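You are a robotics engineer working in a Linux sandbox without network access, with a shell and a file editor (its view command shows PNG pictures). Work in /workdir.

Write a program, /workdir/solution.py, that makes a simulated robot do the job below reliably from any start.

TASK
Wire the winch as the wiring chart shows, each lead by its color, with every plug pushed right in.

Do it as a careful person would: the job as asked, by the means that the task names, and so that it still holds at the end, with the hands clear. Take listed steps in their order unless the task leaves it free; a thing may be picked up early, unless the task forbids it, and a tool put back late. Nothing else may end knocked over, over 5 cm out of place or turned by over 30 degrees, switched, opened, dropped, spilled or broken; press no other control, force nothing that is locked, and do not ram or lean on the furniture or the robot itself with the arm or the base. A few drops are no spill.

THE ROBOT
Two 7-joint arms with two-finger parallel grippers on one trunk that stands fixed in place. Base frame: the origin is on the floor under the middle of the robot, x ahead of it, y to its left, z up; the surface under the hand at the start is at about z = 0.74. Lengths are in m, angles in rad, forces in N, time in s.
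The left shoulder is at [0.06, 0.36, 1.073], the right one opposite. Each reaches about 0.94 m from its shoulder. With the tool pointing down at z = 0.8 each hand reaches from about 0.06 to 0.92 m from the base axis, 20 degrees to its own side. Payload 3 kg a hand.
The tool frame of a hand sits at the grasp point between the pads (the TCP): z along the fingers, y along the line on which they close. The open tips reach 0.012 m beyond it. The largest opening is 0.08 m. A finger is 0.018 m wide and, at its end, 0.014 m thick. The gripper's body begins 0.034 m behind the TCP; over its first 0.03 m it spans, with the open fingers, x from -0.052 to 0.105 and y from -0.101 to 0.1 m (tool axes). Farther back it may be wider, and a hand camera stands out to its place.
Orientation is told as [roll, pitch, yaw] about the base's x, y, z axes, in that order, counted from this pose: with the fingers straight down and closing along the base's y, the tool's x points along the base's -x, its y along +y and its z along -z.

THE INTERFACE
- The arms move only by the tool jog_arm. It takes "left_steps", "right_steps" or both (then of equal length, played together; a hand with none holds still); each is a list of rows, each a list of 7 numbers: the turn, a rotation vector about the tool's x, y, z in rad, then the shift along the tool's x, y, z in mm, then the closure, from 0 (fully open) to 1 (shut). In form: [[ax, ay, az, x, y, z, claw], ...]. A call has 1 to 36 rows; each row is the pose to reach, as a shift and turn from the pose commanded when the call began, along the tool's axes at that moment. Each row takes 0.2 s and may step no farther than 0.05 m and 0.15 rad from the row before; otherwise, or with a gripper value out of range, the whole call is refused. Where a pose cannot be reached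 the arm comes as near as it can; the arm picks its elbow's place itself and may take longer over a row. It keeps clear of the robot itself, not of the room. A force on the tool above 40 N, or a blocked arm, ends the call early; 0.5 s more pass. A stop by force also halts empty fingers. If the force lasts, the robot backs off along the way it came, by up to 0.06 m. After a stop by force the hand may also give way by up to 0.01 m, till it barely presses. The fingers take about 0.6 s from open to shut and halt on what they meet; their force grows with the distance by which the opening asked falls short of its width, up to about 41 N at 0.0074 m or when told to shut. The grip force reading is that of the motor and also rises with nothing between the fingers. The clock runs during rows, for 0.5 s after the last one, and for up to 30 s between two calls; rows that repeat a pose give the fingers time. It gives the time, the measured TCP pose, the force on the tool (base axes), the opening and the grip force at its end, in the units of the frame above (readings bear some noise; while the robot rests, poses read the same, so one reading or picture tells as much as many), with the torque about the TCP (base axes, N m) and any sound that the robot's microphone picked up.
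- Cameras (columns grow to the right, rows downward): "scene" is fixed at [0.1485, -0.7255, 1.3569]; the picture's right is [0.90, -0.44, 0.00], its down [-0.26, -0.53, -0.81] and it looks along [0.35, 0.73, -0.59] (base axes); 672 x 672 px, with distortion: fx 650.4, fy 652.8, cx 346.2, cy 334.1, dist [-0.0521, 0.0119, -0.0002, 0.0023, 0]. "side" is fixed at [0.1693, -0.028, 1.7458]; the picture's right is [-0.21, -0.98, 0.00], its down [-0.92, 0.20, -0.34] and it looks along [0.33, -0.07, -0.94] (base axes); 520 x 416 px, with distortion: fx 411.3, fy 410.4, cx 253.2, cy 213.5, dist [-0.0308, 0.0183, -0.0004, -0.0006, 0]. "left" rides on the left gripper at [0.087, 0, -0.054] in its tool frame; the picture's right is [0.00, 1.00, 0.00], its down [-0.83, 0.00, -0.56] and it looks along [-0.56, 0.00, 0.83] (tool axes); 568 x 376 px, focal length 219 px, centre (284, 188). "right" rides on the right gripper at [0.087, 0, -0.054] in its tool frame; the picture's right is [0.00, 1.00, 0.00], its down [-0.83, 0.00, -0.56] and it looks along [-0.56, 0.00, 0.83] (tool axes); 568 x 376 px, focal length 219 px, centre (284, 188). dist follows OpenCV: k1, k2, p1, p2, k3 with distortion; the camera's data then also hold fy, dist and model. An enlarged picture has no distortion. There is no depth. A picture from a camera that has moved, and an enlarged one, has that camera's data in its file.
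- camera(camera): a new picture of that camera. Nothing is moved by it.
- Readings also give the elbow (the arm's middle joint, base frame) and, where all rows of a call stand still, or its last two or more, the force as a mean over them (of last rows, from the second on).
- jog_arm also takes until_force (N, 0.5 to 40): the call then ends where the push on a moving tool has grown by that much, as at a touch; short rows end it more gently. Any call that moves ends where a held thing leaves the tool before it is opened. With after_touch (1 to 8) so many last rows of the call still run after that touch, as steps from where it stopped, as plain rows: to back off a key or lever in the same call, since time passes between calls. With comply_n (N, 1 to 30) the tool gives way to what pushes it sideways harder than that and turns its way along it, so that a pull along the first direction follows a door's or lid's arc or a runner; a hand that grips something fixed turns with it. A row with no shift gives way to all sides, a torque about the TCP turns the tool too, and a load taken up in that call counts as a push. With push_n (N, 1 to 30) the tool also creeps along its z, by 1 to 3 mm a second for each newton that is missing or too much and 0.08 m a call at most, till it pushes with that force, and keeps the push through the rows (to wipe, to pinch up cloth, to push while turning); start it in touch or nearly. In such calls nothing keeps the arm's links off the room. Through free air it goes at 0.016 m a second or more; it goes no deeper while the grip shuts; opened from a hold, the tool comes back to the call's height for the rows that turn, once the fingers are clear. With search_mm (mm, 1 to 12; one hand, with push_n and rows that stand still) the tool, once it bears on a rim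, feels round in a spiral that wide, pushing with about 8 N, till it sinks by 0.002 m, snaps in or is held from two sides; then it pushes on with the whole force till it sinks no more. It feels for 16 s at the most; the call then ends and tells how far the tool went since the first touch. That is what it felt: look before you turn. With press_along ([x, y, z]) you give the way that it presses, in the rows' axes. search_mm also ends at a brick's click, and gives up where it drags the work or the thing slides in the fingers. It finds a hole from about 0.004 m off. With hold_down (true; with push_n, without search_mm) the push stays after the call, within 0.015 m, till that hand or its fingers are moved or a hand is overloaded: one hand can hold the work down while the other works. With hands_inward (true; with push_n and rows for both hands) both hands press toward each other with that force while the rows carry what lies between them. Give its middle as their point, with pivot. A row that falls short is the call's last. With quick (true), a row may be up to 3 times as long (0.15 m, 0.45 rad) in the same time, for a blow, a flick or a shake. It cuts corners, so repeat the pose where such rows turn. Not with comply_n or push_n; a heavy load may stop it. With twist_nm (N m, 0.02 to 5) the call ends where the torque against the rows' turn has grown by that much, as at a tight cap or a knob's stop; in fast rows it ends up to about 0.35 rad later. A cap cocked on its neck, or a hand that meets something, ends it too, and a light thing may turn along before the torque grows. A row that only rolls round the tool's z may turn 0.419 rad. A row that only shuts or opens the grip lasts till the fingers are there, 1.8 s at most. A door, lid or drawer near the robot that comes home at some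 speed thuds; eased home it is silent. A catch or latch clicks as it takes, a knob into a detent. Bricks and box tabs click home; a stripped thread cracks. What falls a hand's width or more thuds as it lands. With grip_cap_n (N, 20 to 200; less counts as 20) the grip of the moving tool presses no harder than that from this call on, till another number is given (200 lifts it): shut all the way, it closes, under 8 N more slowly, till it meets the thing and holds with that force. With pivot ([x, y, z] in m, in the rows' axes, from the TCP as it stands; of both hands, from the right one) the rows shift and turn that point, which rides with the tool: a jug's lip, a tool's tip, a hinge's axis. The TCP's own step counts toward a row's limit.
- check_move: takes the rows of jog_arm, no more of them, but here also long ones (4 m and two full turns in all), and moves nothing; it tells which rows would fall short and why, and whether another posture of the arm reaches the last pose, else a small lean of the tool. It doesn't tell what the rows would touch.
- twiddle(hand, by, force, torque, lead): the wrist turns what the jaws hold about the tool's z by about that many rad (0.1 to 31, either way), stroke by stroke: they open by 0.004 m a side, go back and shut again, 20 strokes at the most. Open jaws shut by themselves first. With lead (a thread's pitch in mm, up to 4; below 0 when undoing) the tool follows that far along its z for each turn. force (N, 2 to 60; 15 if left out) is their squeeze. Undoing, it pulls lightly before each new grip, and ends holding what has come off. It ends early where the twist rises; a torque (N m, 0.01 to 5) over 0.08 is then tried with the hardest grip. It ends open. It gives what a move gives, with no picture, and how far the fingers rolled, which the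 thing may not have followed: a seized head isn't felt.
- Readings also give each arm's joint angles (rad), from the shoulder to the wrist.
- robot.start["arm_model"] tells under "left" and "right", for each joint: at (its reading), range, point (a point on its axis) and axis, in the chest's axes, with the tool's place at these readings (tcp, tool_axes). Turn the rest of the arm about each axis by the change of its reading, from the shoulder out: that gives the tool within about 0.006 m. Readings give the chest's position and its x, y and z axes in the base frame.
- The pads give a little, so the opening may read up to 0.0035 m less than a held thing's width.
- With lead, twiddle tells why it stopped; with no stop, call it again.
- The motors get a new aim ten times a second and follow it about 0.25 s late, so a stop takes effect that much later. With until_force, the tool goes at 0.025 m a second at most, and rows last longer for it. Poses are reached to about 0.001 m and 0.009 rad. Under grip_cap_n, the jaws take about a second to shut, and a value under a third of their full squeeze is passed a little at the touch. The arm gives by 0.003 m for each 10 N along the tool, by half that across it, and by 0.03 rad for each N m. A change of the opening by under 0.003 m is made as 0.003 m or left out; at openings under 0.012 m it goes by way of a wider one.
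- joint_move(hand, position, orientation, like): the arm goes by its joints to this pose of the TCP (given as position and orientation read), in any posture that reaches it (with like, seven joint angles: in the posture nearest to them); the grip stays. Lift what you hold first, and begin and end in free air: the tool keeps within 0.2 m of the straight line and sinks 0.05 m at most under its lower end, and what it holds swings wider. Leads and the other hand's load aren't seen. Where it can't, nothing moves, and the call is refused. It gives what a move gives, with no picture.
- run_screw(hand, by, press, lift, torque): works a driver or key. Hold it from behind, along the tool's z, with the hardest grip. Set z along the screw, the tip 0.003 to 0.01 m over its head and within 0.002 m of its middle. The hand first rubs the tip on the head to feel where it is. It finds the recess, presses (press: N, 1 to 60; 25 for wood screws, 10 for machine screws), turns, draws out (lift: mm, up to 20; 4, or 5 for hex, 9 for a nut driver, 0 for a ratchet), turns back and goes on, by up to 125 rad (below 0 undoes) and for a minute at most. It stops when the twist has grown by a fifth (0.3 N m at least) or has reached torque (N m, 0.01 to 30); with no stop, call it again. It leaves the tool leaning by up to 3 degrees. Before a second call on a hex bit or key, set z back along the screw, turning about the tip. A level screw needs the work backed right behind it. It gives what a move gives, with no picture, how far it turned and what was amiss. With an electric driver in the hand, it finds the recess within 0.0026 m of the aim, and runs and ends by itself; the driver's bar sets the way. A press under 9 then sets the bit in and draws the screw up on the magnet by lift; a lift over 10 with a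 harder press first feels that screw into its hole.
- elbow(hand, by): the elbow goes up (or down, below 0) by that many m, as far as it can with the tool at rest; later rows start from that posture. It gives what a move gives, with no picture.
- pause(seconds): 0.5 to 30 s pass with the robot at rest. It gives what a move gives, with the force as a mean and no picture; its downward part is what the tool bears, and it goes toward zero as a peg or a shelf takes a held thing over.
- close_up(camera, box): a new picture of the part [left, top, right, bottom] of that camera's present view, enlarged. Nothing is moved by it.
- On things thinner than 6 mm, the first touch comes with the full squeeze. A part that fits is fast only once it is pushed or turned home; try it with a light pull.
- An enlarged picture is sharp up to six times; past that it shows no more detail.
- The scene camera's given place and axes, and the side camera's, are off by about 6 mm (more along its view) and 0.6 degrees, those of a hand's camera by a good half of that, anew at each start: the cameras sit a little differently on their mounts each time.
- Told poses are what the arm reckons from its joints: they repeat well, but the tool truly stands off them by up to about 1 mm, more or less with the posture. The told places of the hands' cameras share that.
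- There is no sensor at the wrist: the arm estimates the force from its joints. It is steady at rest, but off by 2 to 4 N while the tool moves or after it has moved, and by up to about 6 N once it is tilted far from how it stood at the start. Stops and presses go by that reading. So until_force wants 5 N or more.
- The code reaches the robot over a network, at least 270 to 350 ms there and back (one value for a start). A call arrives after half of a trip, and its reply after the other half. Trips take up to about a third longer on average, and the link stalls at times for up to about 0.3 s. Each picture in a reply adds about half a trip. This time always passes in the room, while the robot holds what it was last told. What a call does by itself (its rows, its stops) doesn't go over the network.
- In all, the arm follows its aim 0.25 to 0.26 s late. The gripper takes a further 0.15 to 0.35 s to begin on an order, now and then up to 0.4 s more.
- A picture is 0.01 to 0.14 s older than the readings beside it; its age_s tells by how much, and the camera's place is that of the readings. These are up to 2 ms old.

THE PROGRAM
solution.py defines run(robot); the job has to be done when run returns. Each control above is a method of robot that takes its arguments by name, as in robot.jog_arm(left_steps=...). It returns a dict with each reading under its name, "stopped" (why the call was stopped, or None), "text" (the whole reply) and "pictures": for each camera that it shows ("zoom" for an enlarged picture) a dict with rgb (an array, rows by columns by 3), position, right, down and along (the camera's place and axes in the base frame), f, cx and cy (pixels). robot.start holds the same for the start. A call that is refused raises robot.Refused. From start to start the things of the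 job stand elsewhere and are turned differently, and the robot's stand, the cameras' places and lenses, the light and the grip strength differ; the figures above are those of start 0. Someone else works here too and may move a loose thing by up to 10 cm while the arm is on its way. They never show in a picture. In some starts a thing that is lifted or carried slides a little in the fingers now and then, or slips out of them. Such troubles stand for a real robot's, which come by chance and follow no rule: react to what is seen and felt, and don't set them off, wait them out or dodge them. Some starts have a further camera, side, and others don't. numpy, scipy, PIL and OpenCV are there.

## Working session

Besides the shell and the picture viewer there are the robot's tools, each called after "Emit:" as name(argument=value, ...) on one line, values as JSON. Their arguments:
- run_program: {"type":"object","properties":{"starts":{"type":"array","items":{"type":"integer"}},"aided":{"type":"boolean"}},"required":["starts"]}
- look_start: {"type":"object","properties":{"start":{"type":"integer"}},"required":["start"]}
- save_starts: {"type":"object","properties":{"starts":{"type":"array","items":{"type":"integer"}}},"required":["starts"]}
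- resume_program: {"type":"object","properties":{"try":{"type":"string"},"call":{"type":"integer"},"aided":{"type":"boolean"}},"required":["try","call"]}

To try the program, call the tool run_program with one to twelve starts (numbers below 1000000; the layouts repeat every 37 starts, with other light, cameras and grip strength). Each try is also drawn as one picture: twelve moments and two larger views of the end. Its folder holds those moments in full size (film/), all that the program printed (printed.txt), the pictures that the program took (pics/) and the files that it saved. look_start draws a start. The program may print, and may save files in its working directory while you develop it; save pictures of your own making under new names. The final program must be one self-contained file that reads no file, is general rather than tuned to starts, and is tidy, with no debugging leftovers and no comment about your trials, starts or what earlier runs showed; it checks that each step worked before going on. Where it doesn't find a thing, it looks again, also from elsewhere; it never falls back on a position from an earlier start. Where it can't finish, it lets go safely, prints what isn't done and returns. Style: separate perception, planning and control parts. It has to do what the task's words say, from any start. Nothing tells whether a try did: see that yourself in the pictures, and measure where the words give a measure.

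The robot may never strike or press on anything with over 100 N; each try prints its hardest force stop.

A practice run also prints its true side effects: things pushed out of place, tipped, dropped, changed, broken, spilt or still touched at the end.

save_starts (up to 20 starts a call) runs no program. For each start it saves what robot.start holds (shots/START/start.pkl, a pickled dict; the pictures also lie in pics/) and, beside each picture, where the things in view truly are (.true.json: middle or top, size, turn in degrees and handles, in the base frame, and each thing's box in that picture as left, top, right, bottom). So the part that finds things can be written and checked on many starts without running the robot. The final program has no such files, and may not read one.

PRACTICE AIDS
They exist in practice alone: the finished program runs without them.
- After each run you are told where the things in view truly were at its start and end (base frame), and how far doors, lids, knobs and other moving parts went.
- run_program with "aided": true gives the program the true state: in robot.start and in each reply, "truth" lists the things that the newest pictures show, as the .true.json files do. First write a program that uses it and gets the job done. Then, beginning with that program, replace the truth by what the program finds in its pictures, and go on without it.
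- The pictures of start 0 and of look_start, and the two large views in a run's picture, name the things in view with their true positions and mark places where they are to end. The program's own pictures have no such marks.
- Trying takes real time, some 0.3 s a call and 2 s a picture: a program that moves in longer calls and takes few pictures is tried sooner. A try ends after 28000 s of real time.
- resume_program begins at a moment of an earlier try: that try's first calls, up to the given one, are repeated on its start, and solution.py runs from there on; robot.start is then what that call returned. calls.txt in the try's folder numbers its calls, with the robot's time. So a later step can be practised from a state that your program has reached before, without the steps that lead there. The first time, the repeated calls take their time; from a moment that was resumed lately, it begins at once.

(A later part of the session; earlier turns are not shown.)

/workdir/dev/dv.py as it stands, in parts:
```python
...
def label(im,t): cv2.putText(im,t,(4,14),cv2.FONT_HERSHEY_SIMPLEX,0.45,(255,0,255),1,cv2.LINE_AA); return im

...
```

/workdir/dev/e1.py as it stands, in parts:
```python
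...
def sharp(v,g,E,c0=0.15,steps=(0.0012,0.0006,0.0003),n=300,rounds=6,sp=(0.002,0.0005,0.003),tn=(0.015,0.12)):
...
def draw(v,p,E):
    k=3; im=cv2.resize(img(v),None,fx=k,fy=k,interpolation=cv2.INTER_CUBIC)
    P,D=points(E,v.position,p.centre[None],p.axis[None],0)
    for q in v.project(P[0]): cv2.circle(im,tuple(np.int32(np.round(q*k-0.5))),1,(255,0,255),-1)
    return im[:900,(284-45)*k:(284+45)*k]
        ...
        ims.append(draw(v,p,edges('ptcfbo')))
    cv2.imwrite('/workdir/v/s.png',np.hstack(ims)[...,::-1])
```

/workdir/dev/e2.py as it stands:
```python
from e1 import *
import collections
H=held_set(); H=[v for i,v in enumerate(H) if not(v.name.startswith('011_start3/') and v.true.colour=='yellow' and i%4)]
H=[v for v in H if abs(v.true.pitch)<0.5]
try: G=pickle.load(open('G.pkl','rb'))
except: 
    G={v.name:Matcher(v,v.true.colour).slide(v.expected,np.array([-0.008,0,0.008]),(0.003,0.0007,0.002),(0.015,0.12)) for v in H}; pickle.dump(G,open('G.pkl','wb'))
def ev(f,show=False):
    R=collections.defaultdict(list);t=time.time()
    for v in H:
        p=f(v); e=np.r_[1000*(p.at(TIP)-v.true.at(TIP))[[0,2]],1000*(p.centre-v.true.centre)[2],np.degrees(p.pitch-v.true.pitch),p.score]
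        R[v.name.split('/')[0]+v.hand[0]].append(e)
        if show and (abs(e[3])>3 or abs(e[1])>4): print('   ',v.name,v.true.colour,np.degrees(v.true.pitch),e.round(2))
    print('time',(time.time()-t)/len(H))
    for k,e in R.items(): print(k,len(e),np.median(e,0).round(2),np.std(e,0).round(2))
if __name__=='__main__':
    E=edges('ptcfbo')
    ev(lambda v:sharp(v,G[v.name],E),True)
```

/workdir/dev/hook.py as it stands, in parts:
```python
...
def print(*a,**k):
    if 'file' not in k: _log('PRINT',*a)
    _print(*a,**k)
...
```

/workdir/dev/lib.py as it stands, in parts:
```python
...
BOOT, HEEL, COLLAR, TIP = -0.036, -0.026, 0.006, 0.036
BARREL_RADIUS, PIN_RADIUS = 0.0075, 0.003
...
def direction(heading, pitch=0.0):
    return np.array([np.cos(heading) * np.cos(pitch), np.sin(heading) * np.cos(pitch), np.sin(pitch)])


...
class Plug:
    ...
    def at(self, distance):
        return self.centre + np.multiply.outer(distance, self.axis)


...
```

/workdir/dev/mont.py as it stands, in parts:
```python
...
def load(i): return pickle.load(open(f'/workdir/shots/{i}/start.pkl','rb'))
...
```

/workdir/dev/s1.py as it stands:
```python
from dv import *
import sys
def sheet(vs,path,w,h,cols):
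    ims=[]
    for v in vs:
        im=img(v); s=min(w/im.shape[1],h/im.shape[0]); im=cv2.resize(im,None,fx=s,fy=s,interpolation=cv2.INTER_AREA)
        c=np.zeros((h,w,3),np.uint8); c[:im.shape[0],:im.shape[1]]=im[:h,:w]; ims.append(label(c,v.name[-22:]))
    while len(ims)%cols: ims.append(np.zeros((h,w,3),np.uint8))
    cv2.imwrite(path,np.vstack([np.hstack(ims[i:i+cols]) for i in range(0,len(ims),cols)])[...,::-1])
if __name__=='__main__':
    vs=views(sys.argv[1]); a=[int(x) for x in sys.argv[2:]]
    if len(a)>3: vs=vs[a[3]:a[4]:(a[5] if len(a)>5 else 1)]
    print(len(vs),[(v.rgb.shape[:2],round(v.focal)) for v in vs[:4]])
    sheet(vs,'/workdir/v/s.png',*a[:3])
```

```bash
cd /workdir/dev; cat > e4.py <<'E'
from e2 import *
def edges2(parts,tip=TIP-0.0006):
    E=[]
    def flank(places,radii): return [(p,r,90,0,1) for p,r in np.broadcast(places,radii)]
    def arc(p,r,angs): return [(p,r,a,1,0) for a in angs]
    if 'p' in parts: E+=flank(np.linspace(COLLAR+0.012,TIP-0.003,6),PIN_RADIUS)
    if 't' in parts: E+=arc(tip,0.0017,(170,150,130))+[(tip-0.0008,0.0023,90,.7,.7)]
    if 'c' in parts: E+=arc(COLLAR,BARREL_RADIUS,(8,20,32,44,56,68))
    if 'r' in parts: E+=arc(COLLAR,PIN_RADIUS,(10,25))
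    if 'f' in parts: E+=arc(COLLAR,BARREL_RADIUS,(115,130,145))
    if 'b' in parts: E+=flank(np.linspace(0.001,COLLAR-0.001,4),BARREL_RADIUS)
    if 'o' in parts: E+=flank(np.linspace(BOOT+0.002,HEEL-0.004,3),np.linspace(0.0036,0.0042,3))+arc(BOOT,0.0033,(40,60))
    if 'h' in parts: E+=arc(HEEL,0.0055,(15,40,60))
    if 'g' in parts: E+=[(p+d,BARREL_RADIUS,a,1,0) for p in(-0.014,-0.017,-0.02) for d in(-0.00035,0.00035) for a in (20,)]
    return np.array([(p,r,s*np.radians(a),f,s*w) for p,r,a,f,w in E for s in(1,-1)])
def multi(v,E,**k):
    g=G[v.name]; out=[]
    for dp in (0,0.2):
        piv=g.at(-0.012); ax=direction(g.heading,g.pitch+dp)
        out.append(sharp(v,replace(g,centre=piv+0.012*ax,pitch=g.pitch+dp),E,**k))
    return max(out,key=lambda p:p.score)
if __name__=='__main__':
  for parts in ('ptcrfboh',):
    print(parts);E=edges2(parts)
    ev(lambda v:multi(v,E),True)
E
python e4.py
```

```text
ptcrfboh
    011_start34/v532_insert black 12.000000000000002 [ 0.14 -9.87 -4.06 -9.34  0.66]
    011_start34/v555_insert black 13.0 [ -0.25 -20.17  -0.85 -31.16   0.58]
    011_start34/v573_insert black -27.0 [ 1.13  1.23 -1.32  4.46  0.63]
    011_start34/v699_insert black 22.0 [  2.11 -25.71  -6.82 -30.64   0.54]
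    011_start34/v732_insert black -9.0 [ 0.01  1.78  4.8  -4.91  0.62]
time 0.21898420908117808
010_start0l 3 [ 1.58  1.19  1.09 -0.08  0.7 ] [0.26 0.48 0.47 0.12 0.03]
010_start0r 7 [ 0.86 -0.05  0.56 -0.45  0.72] [0.35 0.81 0.48 0.71 0.04]
010_start1l 5 [ 0.44  0.08  0.27 -0.41  0.71] [0.29 1.24 0.7  0.88 0.06]
010_start1r 3 [ 0.63  0.08  0.37 -0.64  0.73] [0.25 0.12 0.17 0.15 0.02]
011_start1l 7 [ 0.78 -0.25  0.   -0.4   0.73] [0.18 1.24 0.72 0.86 0.05]
011_start1r 3 [ 1.4   0.1   0.24 -0.39  0.71] [0.32 0.42 0.33 0.21 0.03]
011_start3l 17 [ 0.06 -0.25  0.1  -0.74  0.8 ] [0.31 0.59 0.35 0.57 0.05]
011_start3r 15 [-0.38  0.3   0.72 -0.87  0.78] [0.31 0.74 0.37 0.89 0.02]
011_start34l 13 [-0.25 -0.67 -0.49 -0.71  0.7 ] [ 0.81  8.53  2.57 11.16  0.08]
011_start34r 10 [ 0.54  1.87  1.95 -0.15  0.76] [0.28 0.34 0.2  0.32 0.03]
011_start7l 3 [ 2.07 -0.04  0.12 -0.24  0.75] [0.11 0.58 0.3  0.46 0.02]
011_start7r 7 [ 0.17 -0.45 -0.15 -0.82  0.73] [0.24 0.97 0.61 0.72 0.05]
```

```bash
cd /workdir/dev; cat > e5.py <<'E'
from e4 import *
E=edges2('ptcrfboh')
ims=[]
for v in H:
    if v.name[-11:-7] in('v532','v555','v573','v699','v732','v517') and 'start34' in v.name:
        p=multi(v,E); ims.append(label(np.ascontiguousarray(draw(v,p,E)),v.name[-11:]+' %d'%np.degrees(v.true.pitch)))
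        print(v.name,v.opening,1000*(v.true.centre-v.tool.position),1000*(G[v.name].centre-v.true.centre),G[v.name].pitch)
cv2.imwrite('/workdir/v/s.png',np.hstack(ims)[...,::-1])
E
python e5.py; awk '/^500 /{p=1} /^580 /{p=0} p' ../runs/011_start34/log.txt | grep -E "measure_|first touch|PRINT|plan_tr" | sed -E 's/ q \[[^]]*\] real [0-9]+//' | cut -c1-230 | head -40
```

```text
011_start34/v517_insert 0.0136 [21.   0.5 -6.7] [-0.9042 -0.7062  3.8223] -0.20972590302289085
011_start34/v532_insert 0.0136 [21.6  1.7  9.1] [-0.155  -0.5994 -9.8822] -0.13752931368315702
011_start34/v555_insert 0.0129 [17.3  0.4 -4.8] [-1.5373 -0.0475  0.6366] 0.03563783629916095
011_start34/v573_insert 0.0133 [ 17.7   0.9 -10.9] [ 1.6256 -0.5391  3.121 ] -0.07286737560687095
011_start34/v699_insert 0.0129 [23.5  1.3  8. ] [-1.0827 -0.3374 -9.3532] -0.19181463640789476
011_start34/v732_insert 0.0139 [18.6  0.3 -6.6] [0.3572 0.5471 6.4316] -0.34237768966895965
    plan_transfer 0.0s <T left sock=True open=0.031 lean=0.5 back=0.016 ahead=True black h=2 skew=0 way=[[0.64, 0.14, 0.82], [0.7, 0.14, 0.79]]> 
    measure_plug 0.0s None  TRUE [([0.668, -0.003, 0.747], 2.0, 90), ([0.676, -0.092, 0.747], -8.0, 90)]
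PRINT Trying again: the black plug is not where it was.
    plan_transfer 0.0s <T left sock=True open=0.031 lean=0.5 back=0.016 ahead=True black h=2 skew=0 way=[[0.64, 0.14, 0.82], [0.7, 0.14, 0.79]]> 
    measure_plug 0.1s <black [0.6611, -0.0033, 0.7397] h=2.6 p=1.9 s=0.15>  TRUE [([0.668, -0.003, 0.747], 2.0, 90), ([0.676, -0.092, 0.747], -8.0, 90)]
    plan_transfer 0.0s <T left sock=True open=0.031 lean=0.5 back=0.016 ahead=True black h=3 skew=0 way=[[0.64, 0.14, 0.82], [0.7, 0.14, 0.79]]> 
    measure_held 0.3s None  TRUE [([0.722, 0.138, 0.782], 0.0, 90), ([0.631, -0.005, 0.747], -49.0, 90)]
PRINT The black plug did not go in; taking it anew.
    plan_transfer 0.0s <T left sock=True open=0.031 lean=0.5 back=0.016 ahead=True black h=-0 skew=0 way=[[0.64, 0.14, 0.82], [0.7, 0.14, 0.79]]> 
    measure_plug 0.1s <black [0.6548, 0.1358, 0.7457] h=1.7 p=-2.6 s=0.21>  TRUE [([0.66, 0.134, 0.764], -3.0, 101), ([0.632, 0.001, 0.747], -33.0, 90)]
    plan_transfer 0.0s <T left sock=True open=0.031 lean=0.5 back=0.016 ahead=True black h=2 skew=0 way=[[0.64, 0.14, 0.82], [0.7, 0.14, 0.79]]> 
    measure_held 0.3s <black [0.7221, 0.1376, 0.7909] h=0.5 p=0.0 s=0.16>  TRUE [([0.723, 0.138, 0.798], -1.0, 102), ([0.638, -0.005, 0.747], -47.0, 90)]
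534 jog5 l t 969.4 [0.741, 0.1361, 0.7731] [0.018, 0.504, -3.133] w 0.0133 F [-8.1, -4.0, 0.2] ['the left tool went since the first touch: [0.0071, -0.0012, -0.006]', 'stops so far: 2, the hardest at 40 N']
    measure_held 0.4s <black [0.7116, 0.1414, 0.7806] h=0.1 p=-1.2 s=0.09>  TRUE [([0.718, 0.141, 0.795], -4.0, 122), ([0.649, -0.009, 0.747], -53.0, 90)]
538 jog5 l t 983.1 [0.775, 0.1394, 0.7722] [0.028, 0.662, -3.126] w 0.0133 F [-2.7, -2.4, 2.8] ['the left tool went since the first touch: [0.0328, -0.0007, -0.0077]', 'stops so far: 2, the hardest at 40 N', 'stopped in row 5 (lef
PRINT The black plug did not go in; taking it anew.
    plan_transfer 0.1s <T left sock=True open=0.023 lean=0.5 back=0.021 ahead=True black h=37 skew=0 way=[[0.64, 0.14, 0.82], [0.7, 0.14, 0.79]]> 
    measure_plug 0.1s <black [0.6739, 0.1701, 0.7475] h=35.9 p=2.2 s=0.17>  TRUE [([0.674, 0.171, 0.754], 10.0, 103), ([0.653, 0.056, 0.748], -28.0, 84)]
    plan_transfer 0.3s <T left sock=True open=0.023 lean=0.5 back=0.016 ahead=True black h=36 skew=0 way=[[0.64, 0.14, 0.82], [0.7, 0.14, 0.79]]> 
    measure_held 0.3s <black [0.7175, 0.1369, 0.7836] h=1.7 p=0.0 s=0.15>  TRUE [([0.719, 0.137, 0.784], -27.0, 103), ([0.611, 0.078, 0.748], -73.0, 83)]
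557 jog5 l t 1029.8 [0.7439, 0.136, 0.7786] [0.0, 0.471, -3.13] w 0.0129 F [-0.5, -2.8, 0.8] ['the left tool went since the first touch: [0.0062, -0.0012, -0.0075]', 'stops so far: 2, the hardest at 40 N', 'stopped in row 5 (left 
559 jog5 l t 1039.8 [0.7445, 0.1377, 0.7808] [0.012, 0.442, 3.126] w 0.0129 F [-0.8, -1.7, 0.3] ['the left tool went since the first touch: [0.0008, 0.0016, 0.0018]', 'stops so far: 2, the hardest at 40 N', 'stopped in row 5 (left
    plan_transfer 0.2s <T left sock=True open=0.031 lean=0.85 back=0.021 ahead=True black h=4 skew=0 way=[[0.64, 0.14, 0.82], [0.7, 0.14, 0.79]]> 
    measure_plug 0.1s <black [0.7597, 0.1371, 0.7701] h=-1.3 p=0.6 s=0.38>  TRUE [([0.761, 0.138, 0.777], -24.0, 100), ([0.613, 0.073, 0.748], -86.0, 82)]
    plan_transfer 0.0s <T left sock=True open=0.031 lean=0.65 back=0.016 ahead=True black h=-1 skew=0 way=[[0.64, 0.14, 0.82], [0.7, 0.14, 0.79]]> 
    measure_held 0.3s <black [0.7199, 0.1377, 0.778] h=1.0 p=0.0 s=0.14>  TRUE [([0.719, 0.138, 0.778], 48.0, 63), ([0.634, 0.094, 0.758], -10.0, 63)]
575 jog5 l t 1080.2 [0.7422, 0.1321, 0.7928] [-0.089, 0.64, 3.096] w 0.0133 F [-9.5, -0.4, 2.1] ['the left tool went since the first touch: [0.0022, -0.0055, 0.0007]', 'stops so far: 2, the hardest at 40 N']
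    measure_held 0.3s <black [0.7115, 0.1388, 0.7847] h=1.0 p=-7.8 s=0.15>  TRUE [([0.719, 0.139, 0.78], 48.0, 59), ([0.648, 0.097, 0.759], -9.0, 61)]
579 jog5 l t 1103.0 [0.7399, 0.1447, 0.7891] [-0.106, 0.776, 3.075] w 0.0133 F [-10.5, -3.0, -0.6] ['the left tool went since the first touch: [0.0012, 0.006, 0.0013]', 'stops so far: 2, the hardest at 40 N']
```

View /workdir/v/s.png

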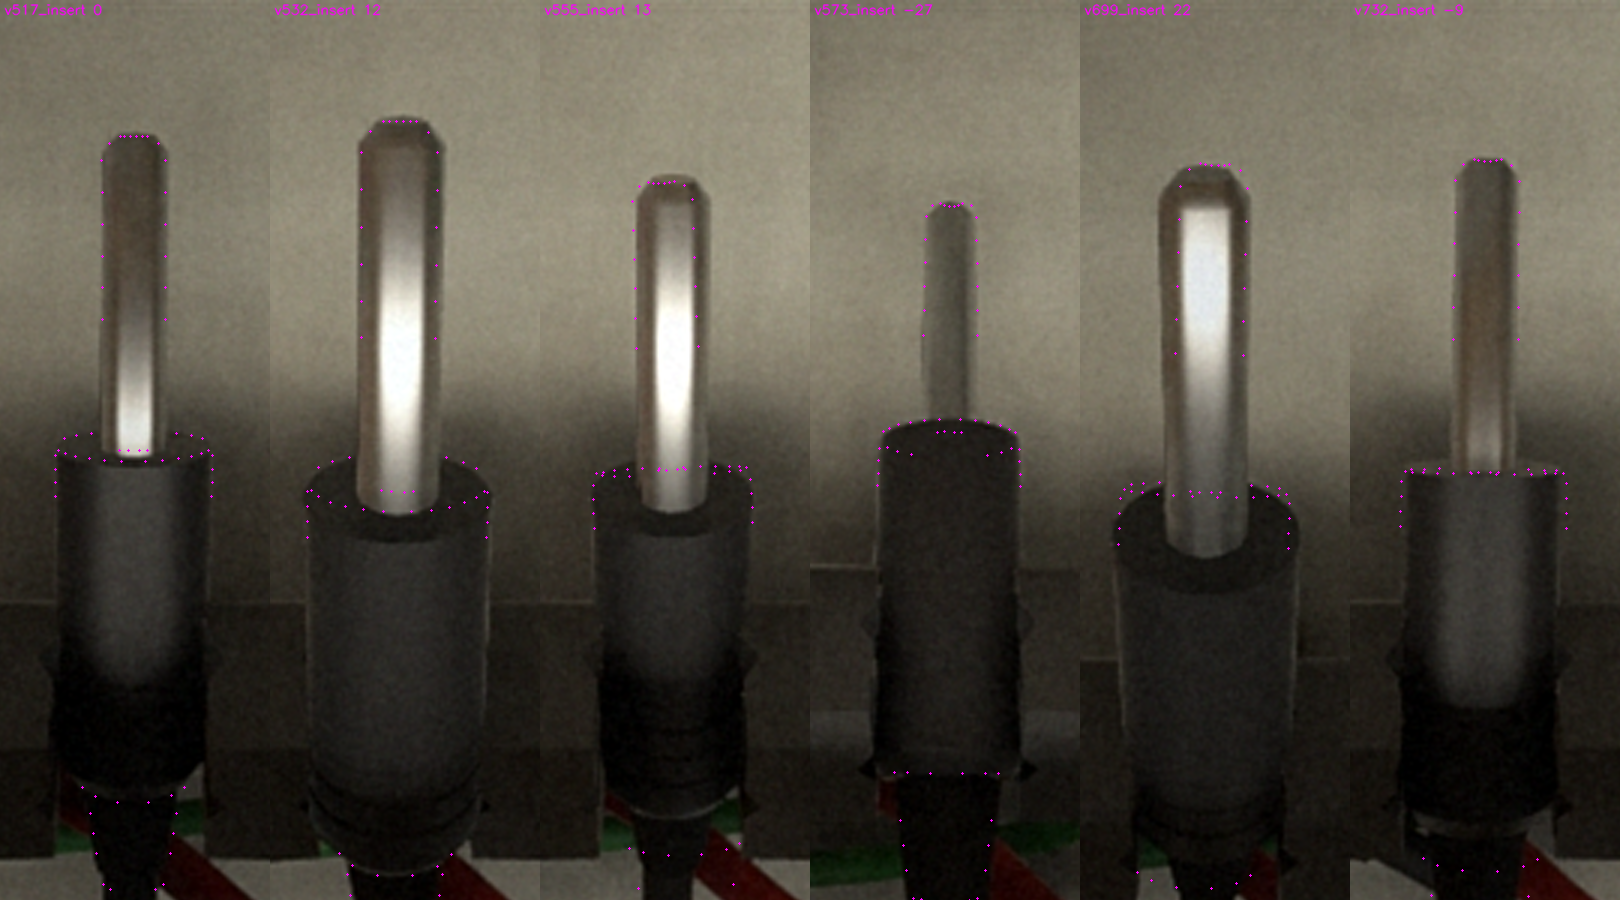

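```bash
cd /workdir/dev; python - <<'E'
import json
for i in (0,3,34):
    T=json.load(open(f'/workdir/shots/{i}/pics/000_scene.true.json')); T=T if isinstance(T,list) else T['things']
    for t in T:
        if 'plug' not in t['name'] and 'lead' not in t['name'] and i==0: print({k:v for k,v in t.items() if k not in('box',)})
E
python s1.py '011_start34/v0[01][248]_survey' 568 376 3 0 9
```

```text
4 [((376, 568), 590), ((376, 568), 616), ((376, 568), 369), ((376, 568), 258)]
```

View /workdir/runs/011_start34/film.png

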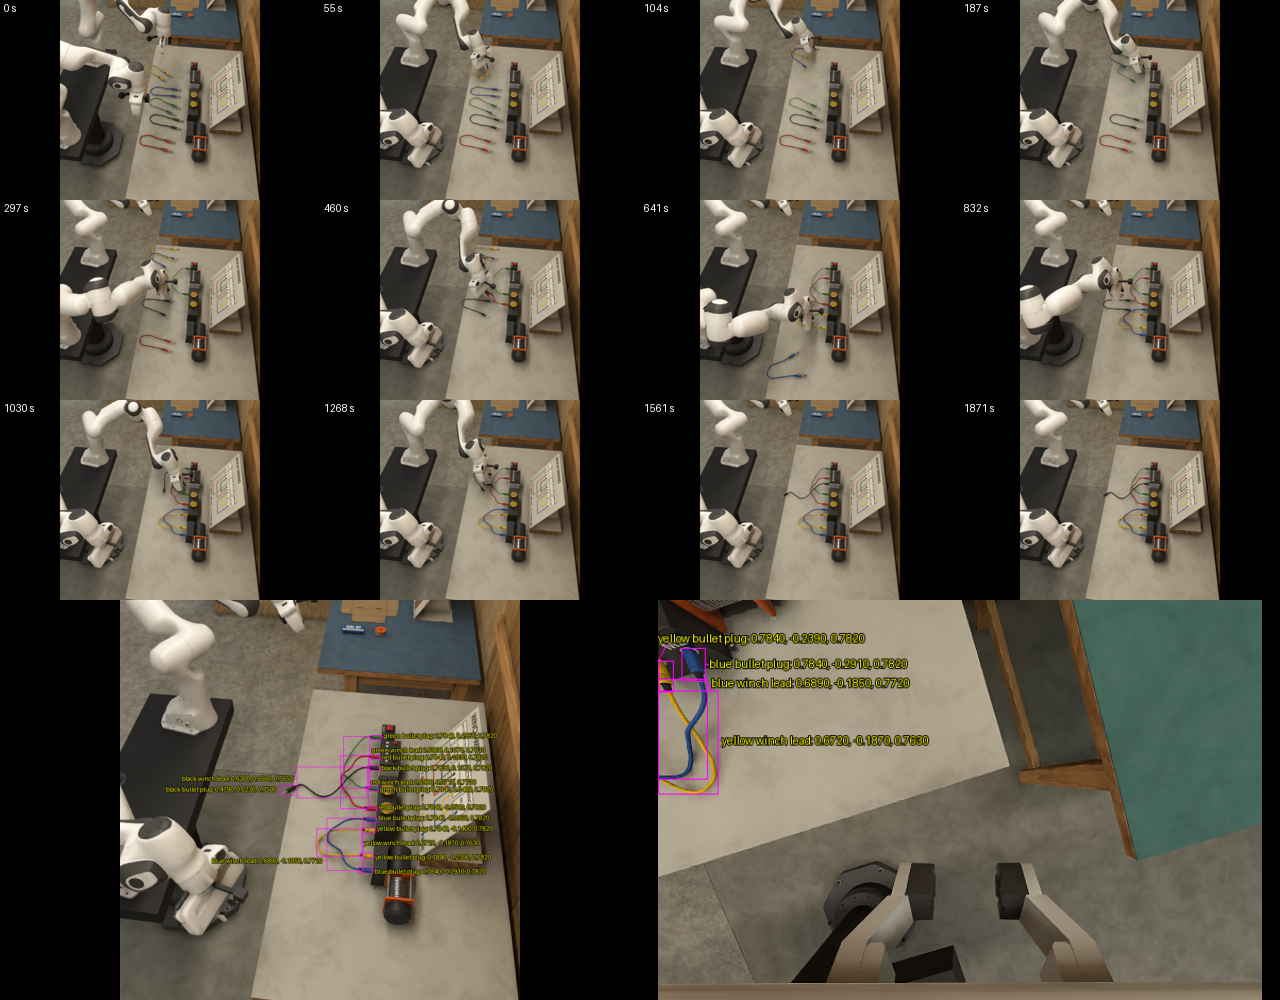

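```bash
cd /workdir/dev; for s in 3 7 34; do grep -B4 "fell short: out" ../runs/011_start$s/log.txt | sed -E 's/ real [0-9]+//' | cut -c1-260 | head -10; echo; done; awk '/^725 /{p=1} /^790 /{p=0} p' ../runs/011_start34/log.txt | grep -vE "look|scan_t" | sed -E 's/ q \[[^]]*\] real [0-9]+//; s/.stops so far[^N]*N.//' | cut -c1-210 | head -50
```

```text
71 jog1 l t 134.6 [0.7285, 0.2397, 0.7888] [-0.002, 0.501, -3.14] w 0.013 F [-1.0, 0.2, 2.8] q [-0.8, 1.23, 1.07, 1.84, -1.89, 0.77, -1.89] 
72 jog5 l t 141.5 [0.7689, 0.24, 0.7897] [0.002, 0.447, -3.14] w 0.013 F [1.4, 1.1, 1.2] q [-0.72, 1.28, 1.06, 1.67, -1.74, 0.79, -2.06] ['the left tool went since the first touch: [0.0198, 0.0005, 0.0005]', 'heard: snap', 'stopped in row 5 (left hand): it san
73 jog2 l t 143.2 [0.7689, 0.24, 0.7897] [0.003, 0.447, -3.14] w 0.0281 F [1.1, 0.9, 2.3] q [-0.72, 1.28, 1.06, 1.67, -1.74, 0.79, -2.06] 
74 jog3 l t 145.4 [0.6975, 0.2385, 0.8572] [0.003, 0.447, -3.14] w 0.0281 F [2.1, -0.1, 1.7] q [-0.9, 1.07, 1.18, 1.99, -1.7, 0.81, -1.96] 
PRINT Trying again: the left hand fell short: out of reach.

71 jog1 l t 124.7 [0.6287, 0.3455, 0.7877] [-0.002, 0.501, -3.14] w 0.0139 F [-2.6, -0.6, 1.0] q [-1.17, 1.08, 1.06, 2.2, -2.04, 0.65, -1.83] 
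72 jog5 l t 132.3 [0.6709, 0.3455, 0.7891] [0.005, 0.429, -3.142] w 0.0139 F [-1.6, 1.7, -2.3] q [-1.07, 1.1, 1.04, 2.05, -1.82, 0.65, -2.02] ['the left tool went since the first touch: [0.0208, 0.0002, 0.0009]', 'heard: snap', 'stopped in row 5 (left hand): i
73 jog2 l t 134.1 [0.6709, 0.3455, 0.789] [0.005, 0.429, -3.14] w 0.0278 F [-2.3, 1.6, -0.6] q [-1.07, 1.1, 1.04, 2.05, -1.82, 0.65, -2.02] 
74 jog3 l t 135.5 [0.5998, 0.3458, 0.8557] [0.005, 0.431, -3.14] w 0.0278 F [-2.0, 1.9, -0.2] q [-1.31, 0.89, 1.22, 2.34, -1.74, 0.64, -1.98] 
PRINT Trying again: the left hand fell short: out of reach.

114 jog1 l t 219.2 [0.7289, 0.0398, 0.7912] [0.004, 0.501, -3.136] w 0.0129 F [-1.6, 0.1, 1.7] q [-0.31, 1.23, 1.0, 1.57, -1.76, 0.86, -1.74] 
115 jog5 l t 224.4 [0.7679, 0.0396, 0.7901] [-0.003, 0.434, 3.142] w 0.0129 F [-1.3, 0.3, 0.5] q [-0.24, 1.31, 1.0, 1.37, -1.62, 0.89, -1.93] ['the left tool went since the first touch: [0.0289, -0.0005, 0.0006]', 'heard: snap', 'stopped in row 5 (left hand): 
116 jog2 l t 225.9 [0.7682, 0.0399, 0.7896] [-0.003, 0.434, 3.142] w 0.0279 F [0.7, -0.1, 0.4] q [-0.24, 1.31, 1.0, 1.37, -1.62, 0.89, -1.93] 
117 jog3 l t 227.4 [0.6991, 0.0409, 0.8559] [-0.003, 0.438, -3.141] w 0.0279 F [-0.2, -1.6, 2.2] q [-0.39, 1.09, 1.09, 1.72, -1.6, 0.93, -1.78] 
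PRINT Trying again: the left hand fell short: out of reach.
--
358 jog1 r t 662.5 [0.7319, -0.2917, 0.7871] [0.002, 0.501, -3.133] w 0.0139 F [-0.8, 0.2, 0.3] q [-0.87, 1.2, 1.03, 1.85, -1.86, 0.69, -1.97] 
359 jog5 r t 669.9 [0.7677, -0.2912, 0.789] [0.007, 0.442, -3.133] w 0.0139 F [-4.6, 2.6, 2.4] q [-0.79, 1.24, 1.03, 1.7, -1.7, 0.73, -2.13] ['the right tool went since the first touch: [0.0206, 0.0006, 0.0014]', 'heard: snap', 'stopped in row 5 (right hand): 
360 jog2 r t 672.3 [0.7677, -0.2913, 0.789] [0.005, 0.441, -3.133] w 0.0279 F [-1.0, 1.3, 0.0] q [-0.79, 1.24, 1.03, 1.7, -1.7, 0.73, -2.14] 
361 jog3 r t 674.5 [0.7027, -0.2904, 0.8562] [0.005, 0.441, -3.133] w 0.0279 F [-0.8, 0.1, 0.7] q [-0.98, 1.04, 1.15, 2.0, -1.66, 0.75, -2.05] 

    measure_plug 0.1s <black [0.6587, 0.0264, 0.748] h=-44.8 p=-2.2 s=0.23>  TRUE [([0.686, 0.187, 0.747], 66.0, 90), ([0.66, 0.026, 0.748], -37.0, 81)]
    plan_transfer 0.0s <T left sock=True open=0.031 lean=0.5 back=0.016 ahead=True black h=-45 skew=0 way=[[0.64, 0.14, 0.82], [0.7, 0.14, 0.79]]> 
726 jog4 l t 1362.6 [0.6467, 0.0381, 0.7751] [0.002, 0.498, 2.363] w 0.0306 F [1.5, -1.9, 1.1] []
727 jog8 l t 1365.2 [0.6468, 0.0385, 0.7549] [0.0, 0.498, 2.363] w 0.0306 F [-0.1, -1.0, 1.3] [, 'stopped in row 8 (left hand): the force on the tool changed by as much as was asked; the c']
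728 jog1 l t 1366.7 [0.647, 0.0377, 0.7551] [0.002, 0.498, 2.363] w 0.0139 F [-0.7, -1.4, 1.7] []
729 jog2 l t 1367.9 [0.6468, 0.0383, 0.8143] [0.002, 0.498, 2.363] w 0.0139 F [-0.2, 1.1, 0.1] []
730 jm l t 1370.2 [0.643, 0.1376, 0.8225] [0.003, 0.496, -3.136] w 0.0139 F [-1.1, 0.1, 1.4] []
731 jm l t 1371.6 [0.7014, 0.1377, 0.7896] [0.003, 0.497, -3.131] w 0.0139 F [-1.5, -1.2, 0.4] []
    measure_held 0.2s <black [0.7187, 0.1383, 0.7865] h=0.1 p=0.0 s=0.15>  TRUE [([0.684, 0.183, 0.747], 66.0, 89), ([0.72, 0.138, 0.783], 7.0, 81)]
733 jog1 l t 1373.6 [0.7273, 0.1376, 0.7848] [0.0, 0.499, -3.133] w 0.0139 F [-1.1, -1.8, 1.1] []
734 jog5 l t 1391.6 [0.7368, 0.1355, 0.7918] [0.002, 0.499, -3.13] w 0.0139 F [-7.7, -0.1, 3.6] ['the left tool went since the first touch: [0.0006, -0.0022, 0.0077]', ]
735 jog10 l t 1394.6 [0.7023, 0.1374, 0.7835] [0.002, 0.498, -3.131] w 0.0139 F [-2.0, -1.6, 0.8] []
    measure_held 0.3s <black [0.7195, 0.1378, 0.78] h=1.2 p=-6.5 s=0.16>  TRUE [([0.692, 0.191, 0.748], 83.0, 89), ([0.721, 0.138, 0.777], 9.0, 81)]
737 jog1 l t 1396.6 [0.7284, 0.1376, 0.782] [0.002, 0.611, -3.129] w 0.0139 F [-3.4, -1.1, 1.0] []
738 jog5 l t 1407.2 [0.7651, 0.1366, 0.7864] [0.004, 0.628, -3.138] w 0.0139 F [-3.1, -2.9, 1.4] ['the left tool went since the first touch: [0.0296, -0.0006, 0.0046]', 'heard: snap', , 'stopped in row 5 (left 
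739 jog2 l t 1408.8 [0.7655, 0.1365, 0.7861] [0.004, 0.628, -3.137] w 0.0279 F [-0.5, 0.0, 1.2] []
740 jog3 l t 1411.0 [0.6936, 0.1361, 0.8502] [-0.002, 0.511, -3.14] w 0.0279 F [0.0, -0.1, 0.8] []
    seating_gap 0.2s -2.1880871501077532e-05  TRUE [([0.705, 0.202, 0.747], 87.0, 90), ([0.784, 0.137, 0.782], 1.0, 89)]
742 jm l t 1413.2 [0.6937, 0.1928, 0.8517] [-0.002, 0.499, -3.137] w 0.0279 F [-0.5, -2.5, 0.9] []
    seating_gap 0.2s -0.0005980806074100054  TRUE [([0.784, -0.05, 0.782], -1.0, 90), ([0.784, 0.193, 0.782], 0.0, 90)]
744 jm l t 1415.2 [0.6927, 0.2954, 0.8512] [-0.002, 0.499, -3.135] w 0.0279 F [-2.1, -1.8, 1.9] []
    seating_gap 0.2s -0.0015199311879121684  TRUE [([0.784, 0.295, 0.782], 0.0, 90), ([0.784, 0.04, 0.782], 0.0, 90)]
746 jm l t 1419.3 [0.4503, 0.6, 1.0501] [0.003, 0.503, -2.842] w 0.0279 F [-0.4, -1.1, 0.7] []
747 jm r t 1422.8 [0.6974, -0.2919, 0.8521] [0.0, 0.496, -3.135] w 0.0275 F [-0.6, -0.1, 0.8] []
    seating_gap 0.1s 0.0016868006597296403  TRUE [([0.784, -0.291, 0.782], 0.0, 90), ([0.784, -0.095, 0.782], 0.0, 90)]
749 jm r t 1424.9 [0.6971, -0.2397, 0.8521] [0.0, 0.498, -3.133] w 0.0275 F [-1.2, 1.3, -0.8] []
    seating_gap 0.1s 0.0015201124096896974  TRUE [([0.784, -0.14, 0.782], 0.0, 90), ([0.784, -0.239, 0.782], 0.0, 90)]
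751 jm r t 1427.7 [0.6962, -0.1417, 0.852] [-0.002, 0.498, -3.134] w 0.0275 F [-0.6, 1.0, 0.7] []
    seating_gap 0.2s 0.0004544616056255813  TRUE [([0.784, -0.14, 0.782], 0.0, 90), ([0.784, -0.239, 0.782], 0.0, 90)]
753 jm r t 1429.7 [0.696, -0.096, 0.8524] [0.0, 0.498, -3.134] w 0.0275 F [-0.4, 1.4, 1.1] []
    seating_gap 0.2s 0.0003178686175209407  TRUE [([0.784, -0.291, 0.782], 0.0, 90), ([0.784, -0.095, 0.782], 0.0, 90)]
755 jm r t 1431.7 [0.6946, -0.0508, 0.8526] [0.0, 0.496, -3.135] w 0.0275 F [-0.4, 0.9, -1.0] []
    seating_gap 0.2s 0.0002130090371294889  TRUE [([0.784, -0.05, 0.782], -1.0, 90), ([0.784, 0.193, 0.782], 0.0, 90)]
757 jm r t 1434.7 [0.6204, -0.0228, 0.9702] [0.002, 0.499, -3.133] w 0.0275 F [-2.1, 1.5, -0.6] []
759 jm r t 1438.0 [0.6196, 0.097, 0.9697] [0.003, 0.499, -3.133] w 0.0275 F [-1.0, -0.1, 1.4] []
    plan_transfer 0.5s <T left sock=True open=0.051 lean=0.5 back=0.021 ahead=True black h=87 skew=-43 way=[[0.64, -0.01, 0.82], [0.7, -0.0, 0.79]]> 
761 jm r t 1442.8 [0.5353, -0.2519, 1.0099] [-0.003, 0.497, 2.994] w 0.0275 F [-0.8, 1.1, -0.4] []
762 jm r t 1445.6 [0.4501, -0.6004, 1.0495] [-0.003, 0.499, 2.847] w 0.0275 F [-1.3, 2.1, 0.4] []
763 jm l t 1448.9 [0.5748, 0.3917, 0.9476] [-0.002, 0.497, -2.606] w 0.0279 F [-0.4, -1.5, 0.7] []
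764 jm l t 1451.6 [0.7005, 0.1833, 0.8447] [-0.002, 0.499, -2.368] w 0.0279 F [-2.0, 0.3, 0.9] []
    measure_plug 0.1s <black [0.7061, 0.2029, 0.7503] h=83.7 p=1.4 s=0.19>  TRUE [([0.705, 0.202, 0.747], 87.0, 90), ([0.784, 0.137, 0.782], 1.0, 89)]
    plan_transfer 0.6s <T left sock=True open=0.051 lean=0.5 back=0.021 ahead=True black h=84 skew=-43 way=[[0.64, -0.01, 0.82], [0.7, -0.0, 0.79]]> 
766 jog4 l t 1455.2 [0.7004, 0.1833, 0.7745] [0.002, 0.501, -2.428] w 0.0507 F [-1.4, -2.4, -0.7] []
767 jog8 l t 1457.5 [0.7004, 0.1828, 0.762] [0.004, 0.499, -2.428] w 0.0507 F [-2.3, -1.1, 3.8] [, 'stopped in row 7 (left hand): the force on the tool changed by as much as was asked; the c']
PRINT Trying again: something lies in the fingers' way to the black plug.
768 jog2 l t 1458.7 [0.7005, 0.183, 0.7619] [0.004, 0.499, -2.428] w 0.0507 F [-2.3, -1.4, 3.7] []
769 jog3 l t 1460.1 [0.7006, 0.183, 0.8465] [0.002, 0.499, -2.428] w 0.0507 F [0.1, -0.3, 0.1] []
770 jm l t 1462.6 [0.6172, 0.2931, 0.9706] [-0.003, 0.501, -3.131] w 0.0507 F [-1.0, -0.1, 0.8] []
    plan_transfer 1.0s <T left sock=True open=0.073 lean=0.5 back=0.021 ahead=True black h=96 skew=-57 way=[[0.64, -0.01, 0.82], [0.7, -0.0, 0.79]]> 
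772 jm l t 1467.0 [0.6959, 0.1892, 0.8446] [-0.002, 0.502, -2.466] w 0.0507 F [0.1, -0.6, -0.3] []
```

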